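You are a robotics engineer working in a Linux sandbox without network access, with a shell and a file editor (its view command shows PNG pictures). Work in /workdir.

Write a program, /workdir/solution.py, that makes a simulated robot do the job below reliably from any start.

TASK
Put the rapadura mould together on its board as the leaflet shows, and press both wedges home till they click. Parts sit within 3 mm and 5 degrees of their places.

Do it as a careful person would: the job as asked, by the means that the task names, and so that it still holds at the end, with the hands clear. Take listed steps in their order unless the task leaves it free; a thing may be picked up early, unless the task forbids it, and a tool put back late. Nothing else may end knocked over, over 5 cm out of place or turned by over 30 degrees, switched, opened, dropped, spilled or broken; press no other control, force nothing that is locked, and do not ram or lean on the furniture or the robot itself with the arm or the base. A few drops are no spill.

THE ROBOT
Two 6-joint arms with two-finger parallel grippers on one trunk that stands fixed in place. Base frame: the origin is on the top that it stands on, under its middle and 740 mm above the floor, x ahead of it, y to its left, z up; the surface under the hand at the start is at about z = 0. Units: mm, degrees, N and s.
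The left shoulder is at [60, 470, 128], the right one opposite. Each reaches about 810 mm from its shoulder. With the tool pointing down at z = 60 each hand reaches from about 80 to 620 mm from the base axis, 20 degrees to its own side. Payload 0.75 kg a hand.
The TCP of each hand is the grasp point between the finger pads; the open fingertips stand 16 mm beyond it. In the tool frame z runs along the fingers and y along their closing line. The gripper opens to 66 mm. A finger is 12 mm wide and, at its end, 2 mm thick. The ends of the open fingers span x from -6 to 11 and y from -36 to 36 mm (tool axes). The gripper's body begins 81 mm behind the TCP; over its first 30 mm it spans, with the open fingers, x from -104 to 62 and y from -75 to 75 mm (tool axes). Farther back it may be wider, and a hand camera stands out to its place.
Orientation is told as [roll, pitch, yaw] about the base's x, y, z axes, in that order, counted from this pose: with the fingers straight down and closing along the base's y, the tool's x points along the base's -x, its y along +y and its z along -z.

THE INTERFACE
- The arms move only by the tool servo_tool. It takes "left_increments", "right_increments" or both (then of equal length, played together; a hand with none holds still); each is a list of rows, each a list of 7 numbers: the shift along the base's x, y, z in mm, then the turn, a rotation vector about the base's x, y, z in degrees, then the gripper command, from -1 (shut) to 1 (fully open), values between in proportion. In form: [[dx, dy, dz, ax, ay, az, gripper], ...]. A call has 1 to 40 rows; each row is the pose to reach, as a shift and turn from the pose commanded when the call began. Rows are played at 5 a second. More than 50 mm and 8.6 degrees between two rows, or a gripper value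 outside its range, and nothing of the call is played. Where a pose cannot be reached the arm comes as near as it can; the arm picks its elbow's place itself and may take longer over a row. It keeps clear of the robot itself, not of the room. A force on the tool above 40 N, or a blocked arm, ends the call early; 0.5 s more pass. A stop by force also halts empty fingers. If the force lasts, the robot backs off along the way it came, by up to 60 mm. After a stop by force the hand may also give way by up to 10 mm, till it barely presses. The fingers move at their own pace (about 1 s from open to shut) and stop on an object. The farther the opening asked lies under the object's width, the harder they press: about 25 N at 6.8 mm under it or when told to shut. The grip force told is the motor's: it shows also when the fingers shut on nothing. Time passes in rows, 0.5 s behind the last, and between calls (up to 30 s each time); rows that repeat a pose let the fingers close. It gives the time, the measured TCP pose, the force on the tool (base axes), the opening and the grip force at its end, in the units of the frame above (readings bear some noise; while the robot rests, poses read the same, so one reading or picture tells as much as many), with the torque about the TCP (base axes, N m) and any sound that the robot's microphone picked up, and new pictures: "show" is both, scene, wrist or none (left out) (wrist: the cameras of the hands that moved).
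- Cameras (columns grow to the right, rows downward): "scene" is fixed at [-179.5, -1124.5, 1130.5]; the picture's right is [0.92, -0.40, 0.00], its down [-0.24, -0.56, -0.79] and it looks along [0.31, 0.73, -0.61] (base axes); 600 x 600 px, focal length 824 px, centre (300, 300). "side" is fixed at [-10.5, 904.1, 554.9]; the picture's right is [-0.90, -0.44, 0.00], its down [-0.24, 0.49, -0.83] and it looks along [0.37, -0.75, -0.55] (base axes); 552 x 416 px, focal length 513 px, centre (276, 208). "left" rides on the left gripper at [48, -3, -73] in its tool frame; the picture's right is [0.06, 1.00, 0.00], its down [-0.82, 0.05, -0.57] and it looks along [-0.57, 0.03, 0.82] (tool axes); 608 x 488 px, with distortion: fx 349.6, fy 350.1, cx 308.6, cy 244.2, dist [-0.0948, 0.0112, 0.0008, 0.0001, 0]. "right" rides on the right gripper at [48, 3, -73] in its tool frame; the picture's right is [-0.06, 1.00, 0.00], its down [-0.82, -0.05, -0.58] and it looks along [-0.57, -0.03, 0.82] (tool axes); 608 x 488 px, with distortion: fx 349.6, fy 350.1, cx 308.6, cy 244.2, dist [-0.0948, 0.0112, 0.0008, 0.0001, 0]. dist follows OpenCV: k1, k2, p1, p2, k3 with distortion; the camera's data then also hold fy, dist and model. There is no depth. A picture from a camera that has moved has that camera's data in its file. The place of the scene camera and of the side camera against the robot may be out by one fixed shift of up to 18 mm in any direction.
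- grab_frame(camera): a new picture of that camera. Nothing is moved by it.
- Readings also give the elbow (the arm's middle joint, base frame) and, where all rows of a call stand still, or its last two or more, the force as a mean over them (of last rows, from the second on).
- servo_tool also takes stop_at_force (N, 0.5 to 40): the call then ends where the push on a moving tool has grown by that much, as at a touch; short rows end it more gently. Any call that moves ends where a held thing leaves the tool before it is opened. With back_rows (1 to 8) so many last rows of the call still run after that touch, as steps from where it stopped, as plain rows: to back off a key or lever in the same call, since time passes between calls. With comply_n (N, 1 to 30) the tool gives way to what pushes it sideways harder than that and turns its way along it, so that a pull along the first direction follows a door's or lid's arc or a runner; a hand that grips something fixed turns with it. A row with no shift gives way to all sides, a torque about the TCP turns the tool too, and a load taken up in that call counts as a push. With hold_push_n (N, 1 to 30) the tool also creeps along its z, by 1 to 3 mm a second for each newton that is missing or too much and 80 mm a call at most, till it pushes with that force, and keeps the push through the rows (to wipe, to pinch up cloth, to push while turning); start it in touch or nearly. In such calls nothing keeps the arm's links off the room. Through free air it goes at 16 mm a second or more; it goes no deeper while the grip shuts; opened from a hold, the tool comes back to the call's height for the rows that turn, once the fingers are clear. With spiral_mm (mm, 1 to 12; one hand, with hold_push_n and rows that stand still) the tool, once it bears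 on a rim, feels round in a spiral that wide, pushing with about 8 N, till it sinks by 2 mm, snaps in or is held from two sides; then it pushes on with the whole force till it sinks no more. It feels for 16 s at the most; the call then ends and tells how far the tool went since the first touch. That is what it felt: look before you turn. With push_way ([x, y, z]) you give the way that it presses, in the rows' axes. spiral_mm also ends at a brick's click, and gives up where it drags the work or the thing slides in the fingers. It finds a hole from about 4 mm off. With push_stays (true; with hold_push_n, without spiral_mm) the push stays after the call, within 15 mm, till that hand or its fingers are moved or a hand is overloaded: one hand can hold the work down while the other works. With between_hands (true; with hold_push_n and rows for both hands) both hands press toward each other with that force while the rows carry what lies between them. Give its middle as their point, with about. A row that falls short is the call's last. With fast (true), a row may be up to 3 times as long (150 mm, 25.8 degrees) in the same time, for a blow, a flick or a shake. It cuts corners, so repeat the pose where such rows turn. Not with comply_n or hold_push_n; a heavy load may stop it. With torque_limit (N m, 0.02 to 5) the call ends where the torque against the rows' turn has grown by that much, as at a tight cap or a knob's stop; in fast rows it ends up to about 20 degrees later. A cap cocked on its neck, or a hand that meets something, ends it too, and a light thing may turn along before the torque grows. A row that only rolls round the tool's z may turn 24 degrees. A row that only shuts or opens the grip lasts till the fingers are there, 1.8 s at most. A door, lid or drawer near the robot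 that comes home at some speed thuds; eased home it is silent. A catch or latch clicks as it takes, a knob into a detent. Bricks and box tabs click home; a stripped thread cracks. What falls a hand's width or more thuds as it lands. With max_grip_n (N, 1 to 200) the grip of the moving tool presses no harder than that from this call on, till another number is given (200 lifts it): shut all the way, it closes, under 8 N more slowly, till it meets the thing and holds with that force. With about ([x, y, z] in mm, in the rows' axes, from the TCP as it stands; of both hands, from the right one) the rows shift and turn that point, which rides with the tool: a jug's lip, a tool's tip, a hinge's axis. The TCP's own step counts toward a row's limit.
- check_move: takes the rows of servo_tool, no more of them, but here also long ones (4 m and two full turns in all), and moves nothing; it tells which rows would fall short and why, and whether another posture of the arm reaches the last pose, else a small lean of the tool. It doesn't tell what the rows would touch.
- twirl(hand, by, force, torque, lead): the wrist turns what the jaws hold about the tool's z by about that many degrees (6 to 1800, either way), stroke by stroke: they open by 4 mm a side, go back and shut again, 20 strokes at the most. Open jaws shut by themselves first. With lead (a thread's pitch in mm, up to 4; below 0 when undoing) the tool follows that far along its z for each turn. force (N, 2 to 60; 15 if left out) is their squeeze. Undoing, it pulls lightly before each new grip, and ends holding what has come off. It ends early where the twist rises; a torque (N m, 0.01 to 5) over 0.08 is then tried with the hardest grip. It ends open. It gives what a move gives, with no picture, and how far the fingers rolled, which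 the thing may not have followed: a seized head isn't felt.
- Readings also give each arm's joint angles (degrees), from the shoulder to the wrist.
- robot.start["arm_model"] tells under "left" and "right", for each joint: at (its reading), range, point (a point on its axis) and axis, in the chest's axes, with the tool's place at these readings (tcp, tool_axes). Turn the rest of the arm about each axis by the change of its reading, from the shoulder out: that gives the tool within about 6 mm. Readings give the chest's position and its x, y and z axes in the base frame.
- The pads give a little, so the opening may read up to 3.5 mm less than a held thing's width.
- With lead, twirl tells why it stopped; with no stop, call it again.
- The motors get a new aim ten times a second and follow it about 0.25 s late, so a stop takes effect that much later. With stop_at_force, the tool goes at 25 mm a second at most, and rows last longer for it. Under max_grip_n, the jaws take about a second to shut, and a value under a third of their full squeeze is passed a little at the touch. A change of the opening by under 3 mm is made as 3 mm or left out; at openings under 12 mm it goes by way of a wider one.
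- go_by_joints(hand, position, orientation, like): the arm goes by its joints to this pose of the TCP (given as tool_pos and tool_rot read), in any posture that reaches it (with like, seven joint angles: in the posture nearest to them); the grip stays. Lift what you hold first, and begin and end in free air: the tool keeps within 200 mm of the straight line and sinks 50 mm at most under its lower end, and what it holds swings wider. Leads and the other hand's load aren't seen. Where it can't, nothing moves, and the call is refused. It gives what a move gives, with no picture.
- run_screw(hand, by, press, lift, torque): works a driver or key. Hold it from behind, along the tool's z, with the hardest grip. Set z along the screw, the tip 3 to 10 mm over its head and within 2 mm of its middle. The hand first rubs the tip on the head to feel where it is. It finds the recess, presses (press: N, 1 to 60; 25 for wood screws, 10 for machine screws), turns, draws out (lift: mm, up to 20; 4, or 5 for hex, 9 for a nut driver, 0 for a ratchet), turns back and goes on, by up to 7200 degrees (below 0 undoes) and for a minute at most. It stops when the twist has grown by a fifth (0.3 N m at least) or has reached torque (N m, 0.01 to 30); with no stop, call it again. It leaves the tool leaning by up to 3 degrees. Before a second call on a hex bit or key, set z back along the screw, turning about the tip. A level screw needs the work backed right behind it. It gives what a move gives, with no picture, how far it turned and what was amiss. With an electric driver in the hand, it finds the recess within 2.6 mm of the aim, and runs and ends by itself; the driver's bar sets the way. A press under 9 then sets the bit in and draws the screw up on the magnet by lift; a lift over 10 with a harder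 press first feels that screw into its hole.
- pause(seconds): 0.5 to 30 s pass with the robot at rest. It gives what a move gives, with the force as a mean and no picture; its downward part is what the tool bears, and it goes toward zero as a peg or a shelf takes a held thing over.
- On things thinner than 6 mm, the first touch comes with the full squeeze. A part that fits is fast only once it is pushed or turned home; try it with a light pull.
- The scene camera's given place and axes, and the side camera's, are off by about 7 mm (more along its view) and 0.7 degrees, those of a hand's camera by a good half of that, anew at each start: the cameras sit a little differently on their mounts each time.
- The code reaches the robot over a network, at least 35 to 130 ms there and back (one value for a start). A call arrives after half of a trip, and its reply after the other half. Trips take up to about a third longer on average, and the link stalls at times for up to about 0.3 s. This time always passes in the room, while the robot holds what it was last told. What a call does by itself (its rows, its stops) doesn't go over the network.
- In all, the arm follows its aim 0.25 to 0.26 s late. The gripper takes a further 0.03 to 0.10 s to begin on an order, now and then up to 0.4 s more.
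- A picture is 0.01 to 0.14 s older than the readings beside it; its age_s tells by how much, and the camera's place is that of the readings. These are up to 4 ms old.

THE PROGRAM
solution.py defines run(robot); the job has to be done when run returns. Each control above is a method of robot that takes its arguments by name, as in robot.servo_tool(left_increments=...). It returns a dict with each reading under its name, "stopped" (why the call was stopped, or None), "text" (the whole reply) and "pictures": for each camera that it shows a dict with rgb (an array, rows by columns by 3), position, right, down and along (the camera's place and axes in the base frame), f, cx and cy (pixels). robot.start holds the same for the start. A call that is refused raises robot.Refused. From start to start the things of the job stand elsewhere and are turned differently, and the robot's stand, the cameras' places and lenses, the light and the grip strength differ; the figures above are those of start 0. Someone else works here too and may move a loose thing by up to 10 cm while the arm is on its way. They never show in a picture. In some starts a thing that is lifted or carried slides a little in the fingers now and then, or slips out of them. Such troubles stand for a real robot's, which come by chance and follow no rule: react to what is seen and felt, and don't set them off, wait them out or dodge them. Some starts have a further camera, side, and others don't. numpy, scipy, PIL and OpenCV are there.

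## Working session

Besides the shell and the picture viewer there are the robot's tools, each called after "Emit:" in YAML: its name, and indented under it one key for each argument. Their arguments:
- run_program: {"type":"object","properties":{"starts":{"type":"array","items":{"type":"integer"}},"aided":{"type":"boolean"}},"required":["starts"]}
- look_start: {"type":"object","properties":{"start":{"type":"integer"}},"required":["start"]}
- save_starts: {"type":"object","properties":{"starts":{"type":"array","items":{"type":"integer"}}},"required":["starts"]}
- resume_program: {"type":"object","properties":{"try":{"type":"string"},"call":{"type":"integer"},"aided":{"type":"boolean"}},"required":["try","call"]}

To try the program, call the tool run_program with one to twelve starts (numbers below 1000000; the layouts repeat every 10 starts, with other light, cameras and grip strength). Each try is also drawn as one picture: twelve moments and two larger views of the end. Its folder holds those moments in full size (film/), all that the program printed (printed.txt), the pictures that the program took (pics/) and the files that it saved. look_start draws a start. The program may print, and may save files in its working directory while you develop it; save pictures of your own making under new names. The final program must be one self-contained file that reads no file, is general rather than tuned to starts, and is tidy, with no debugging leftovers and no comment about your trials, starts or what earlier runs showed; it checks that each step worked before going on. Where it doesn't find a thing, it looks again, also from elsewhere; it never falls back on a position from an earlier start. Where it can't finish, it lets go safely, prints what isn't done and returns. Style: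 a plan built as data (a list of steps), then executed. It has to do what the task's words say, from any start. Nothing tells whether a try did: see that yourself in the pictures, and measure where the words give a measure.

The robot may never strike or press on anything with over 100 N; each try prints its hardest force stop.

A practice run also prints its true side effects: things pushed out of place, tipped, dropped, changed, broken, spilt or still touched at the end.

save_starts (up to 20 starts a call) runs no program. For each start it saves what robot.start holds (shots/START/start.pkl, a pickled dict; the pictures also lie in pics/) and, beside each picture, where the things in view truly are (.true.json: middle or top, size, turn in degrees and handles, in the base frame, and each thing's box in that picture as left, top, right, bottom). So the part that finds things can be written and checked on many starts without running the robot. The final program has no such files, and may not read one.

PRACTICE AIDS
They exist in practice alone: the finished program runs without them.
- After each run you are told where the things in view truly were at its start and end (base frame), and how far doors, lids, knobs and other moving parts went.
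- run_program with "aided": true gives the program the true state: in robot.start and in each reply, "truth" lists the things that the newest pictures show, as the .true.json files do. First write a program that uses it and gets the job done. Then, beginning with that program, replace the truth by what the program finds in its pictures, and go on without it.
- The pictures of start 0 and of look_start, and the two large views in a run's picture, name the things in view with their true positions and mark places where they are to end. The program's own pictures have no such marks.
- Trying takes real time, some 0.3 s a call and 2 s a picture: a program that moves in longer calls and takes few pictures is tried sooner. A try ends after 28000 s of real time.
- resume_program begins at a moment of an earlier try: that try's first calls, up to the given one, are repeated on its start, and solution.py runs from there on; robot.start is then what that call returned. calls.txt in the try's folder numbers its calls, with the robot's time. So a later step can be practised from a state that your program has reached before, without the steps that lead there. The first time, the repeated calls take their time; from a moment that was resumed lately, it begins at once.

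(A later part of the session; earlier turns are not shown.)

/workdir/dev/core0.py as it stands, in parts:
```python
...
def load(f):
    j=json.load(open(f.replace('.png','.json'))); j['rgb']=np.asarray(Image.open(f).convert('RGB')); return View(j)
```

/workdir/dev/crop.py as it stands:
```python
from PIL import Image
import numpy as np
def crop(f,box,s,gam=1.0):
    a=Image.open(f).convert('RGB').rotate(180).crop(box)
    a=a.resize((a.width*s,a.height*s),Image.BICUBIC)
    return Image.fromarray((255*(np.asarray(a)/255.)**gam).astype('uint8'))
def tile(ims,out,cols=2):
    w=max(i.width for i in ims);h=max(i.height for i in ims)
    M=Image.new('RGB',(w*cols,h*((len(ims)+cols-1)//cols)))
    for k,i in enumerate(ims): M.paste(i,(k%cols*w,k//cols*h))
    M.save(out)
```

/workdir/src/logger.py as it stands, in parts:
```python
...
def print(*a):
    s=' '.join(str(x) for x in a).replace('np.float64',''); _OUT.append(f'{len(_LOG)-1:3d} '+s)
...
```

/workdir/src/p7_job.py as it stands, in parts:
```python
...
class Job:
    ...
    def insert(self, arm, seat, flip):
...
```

View /workdir/runs/014_start7/film.png

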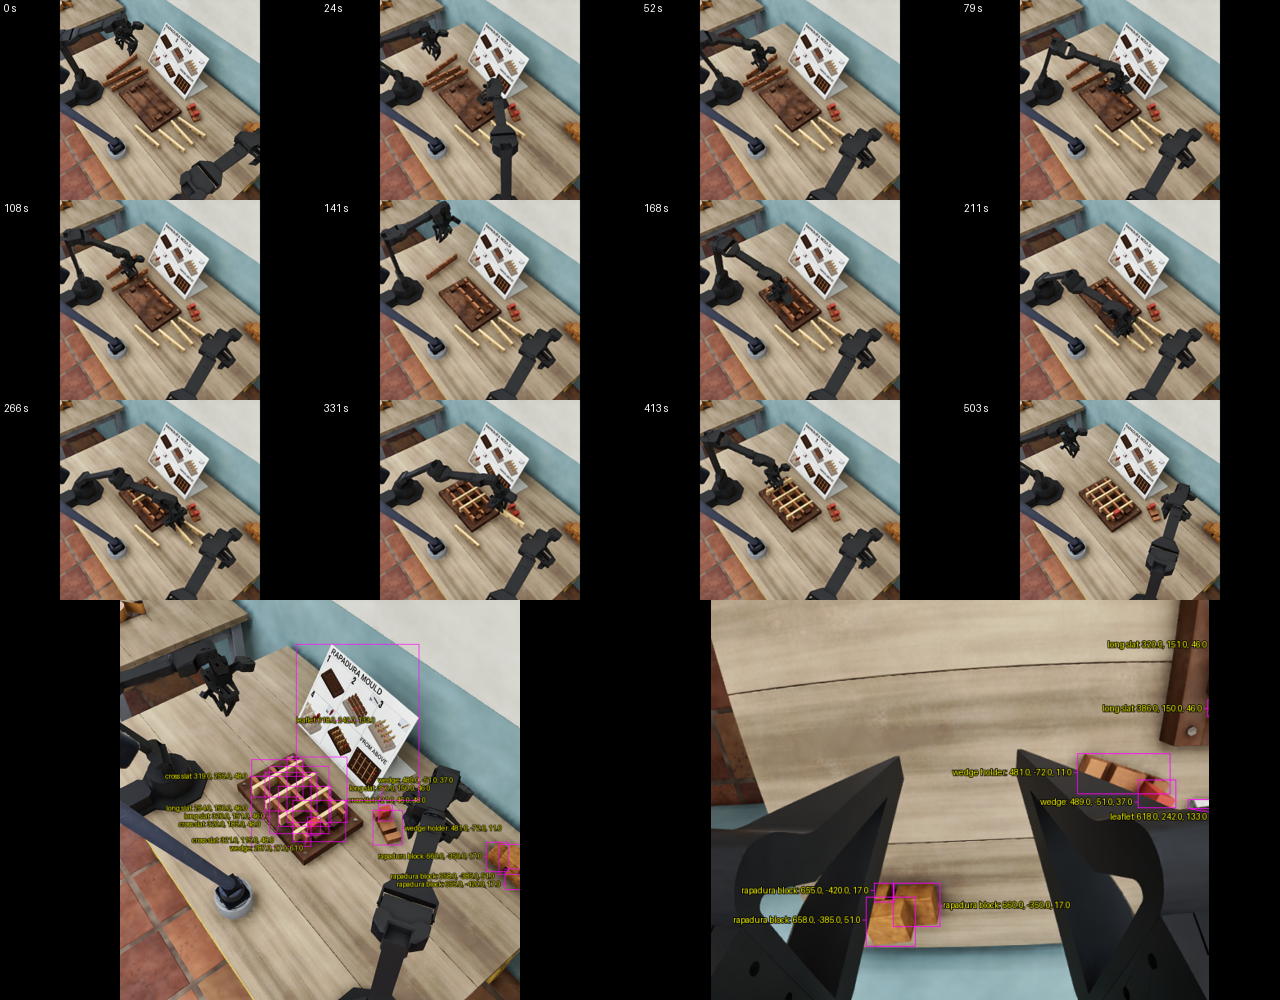

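```bash
cd /workdir; cat runs/014_start7/out.txt | cut -c1-230 | tail -75; cat runs/014_start7/printed.txt | tail; tail -5 runs/014_start7/calls.txt; cat dev/lib.py
```

```text
204    misfit [-0.9  0.1  2.  -0.1  0.2  0.2]
204 seat a cross slat
209   found cross slat [((398.0), (-136.0), 102), ((167.0), (-30.0), 99)]
209   chose [ 397.9 -135.7   18. ] [ 45.6  -0.   32.5  34.3  -0.  176.7] 8.8
216    take 45 [ 0.  -1.2  0.1 -0.1 -0.1 -0.2]
222    gripped 11.2 [ 0.1 -0.  -0.  -0.  -0.2 -0. ]
225    hold [-0.1  0.2 -1.1  0.1  0.1 -0. ]
227    hold [ 0.2 -0.2 -0.2 -0.1 -0.2  0. ]
232    steer 0.65
232    above [-0.3 -0.4 44.4 -0.3 -0.5  0.1]
233    stage 1 [ 0.   1.3 21.1 -0.   0.  -0.3] [-0.6 -1.7  1.7]
235    stage 2 0 3 [ 1.4 -0.4 16.2 -0.3  4.  -1.2] [-0.6  0.7 15.2]
236    stage 1 [ 0.6  0.4 20.2 -0.   0.  -0.3] [ 2.1 -8.2  1.2]
238    stage 2 1 3 [ 0.7  0.6 12.1 -0.1  0.4  0.1] [-1.  -2.5  2. ]
239    down [ 0.6  1.1  3.7 -0.4 -0.3 -0.1] [ 0.2 -3.6  3.6]
240    seen [ 0.8  0.9  3.6 -0.4 -0.2  0. ]
244    misfit [-0.1  0.1  0.4 -0.4 -0.4 -0.1]
244 seat a cross slat
249   found cross slat [((167.0), (-30.0), 99)]
249   chose [167.4 -29.7  18. ] [ 30.   -1.1  31.9   0.  -11.  179.7] 11.0
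254    take 45 [-0.9  0.1 -1.  -0.3 -0.3  0.1]
260    gripped 11.2 [ 0.2 -1.3  1.4 -0.1  0.1  0.1]
263    hold [-1.9 -0.3  1.8  0.1 -0.   0.1]
265    hold [-0.4 -0.  -0.5  0.   0.2  0. ]
269    steer 0.74
269    above [-0.5  0.1 42.2  0.3  0.1  0.2]
270    stage 1 [-0.2 -1.6 21.3  0.3  0.2 -0. ] [0.2 0.1 2.1]
272    stage 2 0 14 [-0.3 -1.9 18.   0.1  0.1  0. ] [ 0.2  1.7 17.6]
276    stage 1 [-0.7 -1.6 21.9  0.   0.1  0. ] [-0.6 -0.5 -1.1]
278    stage 2 1 14 [-1.1 -1.7 18.1 -0.1  0.1  0.1] [-2.5  2.7 14. ]
280    stage 1 [-1.4 -2.2 22.8 -0.  -0.3 -0.1] [ 5.2 -3.8 -1. ]
282    stage 2 -1 14 [-1.6 -3.3 18.2 -0.2 -0.1 -0.2] [-1.4  0.6 19.9]
286    stage 1 [ 0.7 -1.5 22.5 -0.1  0.1 -0.1] [-2.4  0.7 -2.6]
288    stage 2 2 14 [ 0.5 -2.6 18.9 -0.3 -0.1 -0.2] [-5.   1.4 16.4]
289    stage 1 [-2.4 -1.5 23.  -0.  -0.1  0.1] [ 5.9 -4.6 -1.8]
291    stage 2 -2 14 [-2.3 -1.9 18.  -0.   0.1  0.3] [-0.5  0.6 15.8]
292    down [-2.2 -1.9 18.   0.1 -0.   0.3] [-0.7 -0.3 12.3]
293    seen [-2.3 -1.8 17.9  0.1  0.2  0.4]
297    misfit [-0.3  0.8  0.7  2.1  0.3  0. ]
297 seat a wedge
306   found wedge [((467.0), (-98.0), -108)]
306   chose [467.5 -97.9  37. ] [  7.   0.  57.   0.  -0. 180.] 1.2
311    take 45 [ 2.2  0.4 -0.   0.5 -0.3 -0.1]
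316    gripped 28.8 [ 0.1  0.6 -0.6 -0.1 -0.3  0.1]
319    hold [-1.2  0.4 -0.7  0.2  0.  -0. ]
321    hold [ 0.1  0.2  0.6  0.1  0.4 -0. ]
326    steer 2.39
331    steer 1.63
333    steer 0.68
333    above [ 0.6  0.1 43.   0.1 -0.1  0.1]
334    down 20 [ 0.3 -0.3 18.3 -0.1  0.2  0. ] [ 5.2 14.8  2.2] [] None
335    down 10 [ 0.6  0.2  7.6 -0.1  0.1 -0.1] [0.9 3.  2.7] [] None
336    down 5 [ 0.3 -0.4  1.1 -0.3 -0.4  0.2] [-2.8 -5.6  0.6] [] None
337    down 0 [-0.1 -0.1  0.4  0.1  0.1 -0.2] [ 5.3 13.7  1.3] [] None
338    down -5 [-0.6 -0.2  0.2 -0.   0.2  0.1] [-0.1  0.7 12. ] [] None
339    down -10 [-0.8 -0.   0.1  0.2  0.7  0.1] [ 1.7  3.3 19. ] [] None
340    down -15 [-0.4 -0.2 -1.   0.3  0.9  0.1] [-1.3  0.4 21.8] ['heard: snap'] None
341    seen [-2.1  0.  -1.2  0.3  1.4  0.2]
345    misfit [ 0.3 -0.  -0.5  0.2  0.2 -0. ]
345 [ 0.3 -0.  -0.5  0.2  0.2 -0. ]
345 seat a wedge
353   found wedge []
353 Traceback (most recent call last):
  File "solution.py", line 1126, in run
    try: _run(r)
         ~~~~^^^
  File "solution.py", line 1096, in run
    step(job, *arguments)
    ~~~~^^^^^^^^^^^^^^^^^
  File "solution.py", line 1064, in fill
    parts = self.survey(seat.shape)
  File "solution.py", line 896, in survey
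    raise Trouble(f"no loose {shape.name} is to be seen")
<run_path>.Trouble: no loose wedge is to be seen

         ~~~~^^^
  File "solution.py", line 1096, in run
    step(job, *arguments)
    ~~~~^^^^^^^^^^^^^^^^^
  File "solution.py", line 1064, in fill
    parts = self.survey(seat.shape)
  File "solution.py", line 896, in survey
    raise Trouble(f"no loose {shape.name} is to be seen")
<run_path>.Trouble: no loose wedge is to be seen

349 496.3 s grab_frame
350 500.6 s servo_tool
351 500.7 s grab_frame
352 503.1 s servo_tool
353 503.2 s grab_frame
import sys,pickle,json,glob,os,time
import numpy as np
from PIL import Image
sys.path.insert(0,'/workdir/dev')
from crop import tile
np.set_printoptions(suppress=True,linewidth=220,precision=2)
def src(*names):
    return ''.join(open(f'/workdir/src/{n}.py').read() for n in names)
def load_log(d):
    log=pickle.load(open(d+'/log.pkl','rb'))
    files={c:sorted(glob.glob(f'{d}/pics/*_{c}.png'),key=lambda f:int(f.split('/')[-1].split('_')[0])) for c in ('left','right','scene','side')}
    for k,(name,kw,o) in enumerate(log):
        for cam,p in o['pictures'].items():
            if not files[cam]: continue
            f=files[cam].pop(0); p['file']=f; p['rgb']=np.asarray(Image.open(f).convert('RGB'))
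            assert np.allclose(json.load(open(f.replace('.png','.json')))['position'],p['position']),f
    return log
SURVEY=sorted(glob.glob('/workdir/runs/00[67]_start*'),key=lambda d:int(d.split('start')[-1]))
def truth(d):
    k=int(d.split('start')[-1])%10
    out={}
    for f in glob.glob(f'/workdir/shots/{k}/pics/*.true.json')+glob.glob(f'/workdir/shots/{k+10}/pics/*.true.json'):
        for t in json.load(open(f))['things']: out[(t['name'],*t['centre'])]=t
    return list(out.values())

def draw(view,items,scale=1.,gam=.7,text='',mask=True):
    import cv2
    im=(255*(view.rgb/255.)**gam).astype(np.uint8)
    if mask: im[cv2.morphologyEx(view.clear,cv2.MORPH_GRADIENT,np.ones((2,2),np.uint8))>0]=(255,0,255)
    im=cv2.resize(im,None,fx=scale,fy=scale,interpolation=cv2.INTER_CUBIC)
    for k,(shape,T) in enumerate(items):
        P,_=view.edge_points(shape,T,items[:k]+items[k+1:],gap=5)
        for u in view.project(P@T[:3,:3].T+T[:3,3]): cv2.circle(im,tuple(np.round(((u+.5)*scale-.5)*16).astype(int).tolist()),10,(0,255,255),-1,cv2.LINE_AA,4)
    im=np.ascontiguousarray(im[::-1,::-1]); cv2.putText(im,text,(4,14),0,.45,(255,255,0),1,cv2.LINE_AA)
    return Image.fromarray(im)
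```

```bash
cd /workdir; python3 - <<'E'
import sys; sys.path.insert(0,'dev')
from lib import *
log=pickle.load(open('runs/014_start7/log.pkl','rb'))
o=log[340][2]; print({k:v for k,v in o.items() if k not in('truth','pictures')})
print(log[0][2].keys())
E
cat dev/t_views.py; cat runs/014_start7/calls.txt | sed -n '1,60p' | tr '\n' ';'
```

```text
{'stopped': None, 'text': "t: 483.6\nleft_tool_pos: [261.2, 411.1, 248.5]\nleft_tool_rot: [-2.9, -2.8, -6.6]\nleft_wrist_force: [1.6, 0.3, -0.5]\nleft_wrist_torque: [-0.04, 0.01, 0.05]\nleft_opening: 26.4\nleft_gripper_force: 0.0\nleft_joint angles: [13.9, -30.3, 0.0, 114.5, 2.5, 92.7, 7.4]\nleft_elbow: [-37.0, 494.1, 417.1]\nright_tool_pos: [290.1, 32.7, 83.5]\nright_tool_rot: [-2.9, 2.6, 87.9]\nright_wrist_force: [-1.3, 0.4, 21.8]\nright_wrist_torque: [-0.47, 0.27, -0.04]\nright_opening: 28.8\nright_gripper_force: 32.7\nright_joint angles: [66.7, 46.1, 0.0, 45.8, -3.7, 89.4, -21.2]\nright_elbow: [162.0, -233.1, 293.0]\nright joints allow a turn about the tool's z of: [190.0, -150.0]\nchest position: [-0.1, 0.1, 127.9]\nchest axes: [[1.0, 0.0, 0.0002], [0.0, 1.0, 0.0], [-0.0002, 0.0, 1.0]]\nheard: snap", 't': 483.6, 'left_tool_pos': [261.2, 411.1, 248.5], 'left_tool_rot': [-2.9, -2.8, -6.6], 'left_wrist_force': [1.6, 0.3, -0.5], 'left_wrist_torque': [-0.04, 0.01, 0.05], 'left_opening': 26.4, 'left_gripper_force': 0.0, 'left_joint angles': [13.9, -30.3, 0.0, 114.5, 2.5, 92.7, 7.4], 'left_elbow': [-37.0, 494.1, 417.1], 'right_tool_pos': [290.1, 32.7, 83.5], 'right_tool_rot': [-2.9, 2.6, 87.9], 'right_wrist_force': [-1.3, 0.4, 21.8], 'right_wrist_torque': [-0.47, 0.27, -0.04], 'right_opening': 28.8, 'right_gripper_force': 32.7, 'right_joint angles': [66.7, 46.1, 0.0, 45.8, -3.7, 89.4, -21.2], 'right_elbow': [162.0, -233.1, 293.0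], "right joints allow a turn about the tool's z of": [190.0, -150.0], 'chest position': [-0.1, 0.1, 127.9], 'chest axes': [[1.0, 0.0, 0.0002], [0.0, 1.0, 0.0], [-0.0002, 0.0, 1.0]], 'heard': 'snap'}
dict_keys(['stopped', 'text', 't', 'left_tool_pos', 'left_tool_rot', 'left_wrist_force', 'left_wrist_torque', 'left_opening', 'left_gripper_force', 'left_joint angles', 'left_elbow', 'right_tool_pos', 'right_tool_rot', 'right_wrist_force', 'right_wrist_torque', 'right_opening', 'right_gripper_force', 'right_joint angles', 'right_elbow', 'chest position', 'chest axes', 'truth', 'pictures', 'arm_model'])
import time,pickle,sys
sys.path.insert(0,'/workdir')
import solution as S, numpy as np
np.set_printoptions(suppress=True,precision=0,linewidth=200)
class R: start=pickle.load(open('/workdir/shots/0/start.pkl','rb'))
j=S.Job(R); A=j.scene.arms
V=[v for s in S.SEARCHES.values() for v in s.views]+list(S.PARKED.items())
for bx in (320,370):
    B=S.placed(bx,150,0,-90); V+=[('left',B@S.hand(-80,0,140)),('left',B@S.hand(-20,0,170,90)),('right',B@S.hand(200,0,170,180)),('right',B@S.hand(150,20,170,0,15))]
for s,T in V: print(s,T[:3,3],A[s].joints_for(T))
1 1.9 s servo_tool;2 5.3 s servo_tool;3 5.5 s grab_frame;4 7.6 s servo_tool;5 7.7 s grab_frame;6 11.5 s servo_tool;7 11.6 s grab_frame;8 14.2 s servo_tool;9 17.8 s servo_tool;10 17.9 s grab_frame;11 24.3 s servo_tool;12 24.4 s grab_frame;13 28.2 s servo_tool;14 28.3 s grab_frame;15 31.8 s servo_tool;16 31.9 s grab_frame;17 35.2 s servo_tool;18 37.0 s servo_tool;19 37.2 s grab_frame;20 41.8 s servo_tool;21 41.9 s grab_frame;22 44.3 s servo_tool;23 44.4 s grab_frame;24 48.6 s servo_tool;25 48.7 s grab_frame;26 51.8 s servo_tool;27 52.9 s servo_tool;28 53.0 s grab_frame;29 55.8 s servo_tool;30 56.9 s servo_tool;31 58.3 s servo_tool;32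 59.8 s servo_tool;33 61.6 s servo_tool;34 61.7 s grab_frame;35 66.5 s servo_tool;36 66.6 s grab_frame;37 68.0 s servo_tool;38 69.0 s servo_tool;39 70.1 s servo_tool;40 71.1 s servo_tool;41 71.2 s grab_frame;42 72.4 s servo_tool;43 73.4 s servo_tool;44 74.5 s servo_tool;45 74.6 s grab_frame;46 76.3 s servo_tool;47 79.2 s servo_tool;48 79.3 s grab_frame;49 80.2 s servo_tool;50 81.5 s servo_tool;51 83.1 s servo_tool;52 83.2 s grab_frame;53 87.2 s servo_tool;54 87.4 s grab_frame;55 91.8 s servo_tool;56 91.9 s grab_frame;57 94.2 s servo_tool;58 94.3 s grab_frame;59 98.5 s servo_tool;60 98.6 s grab_frame;
```

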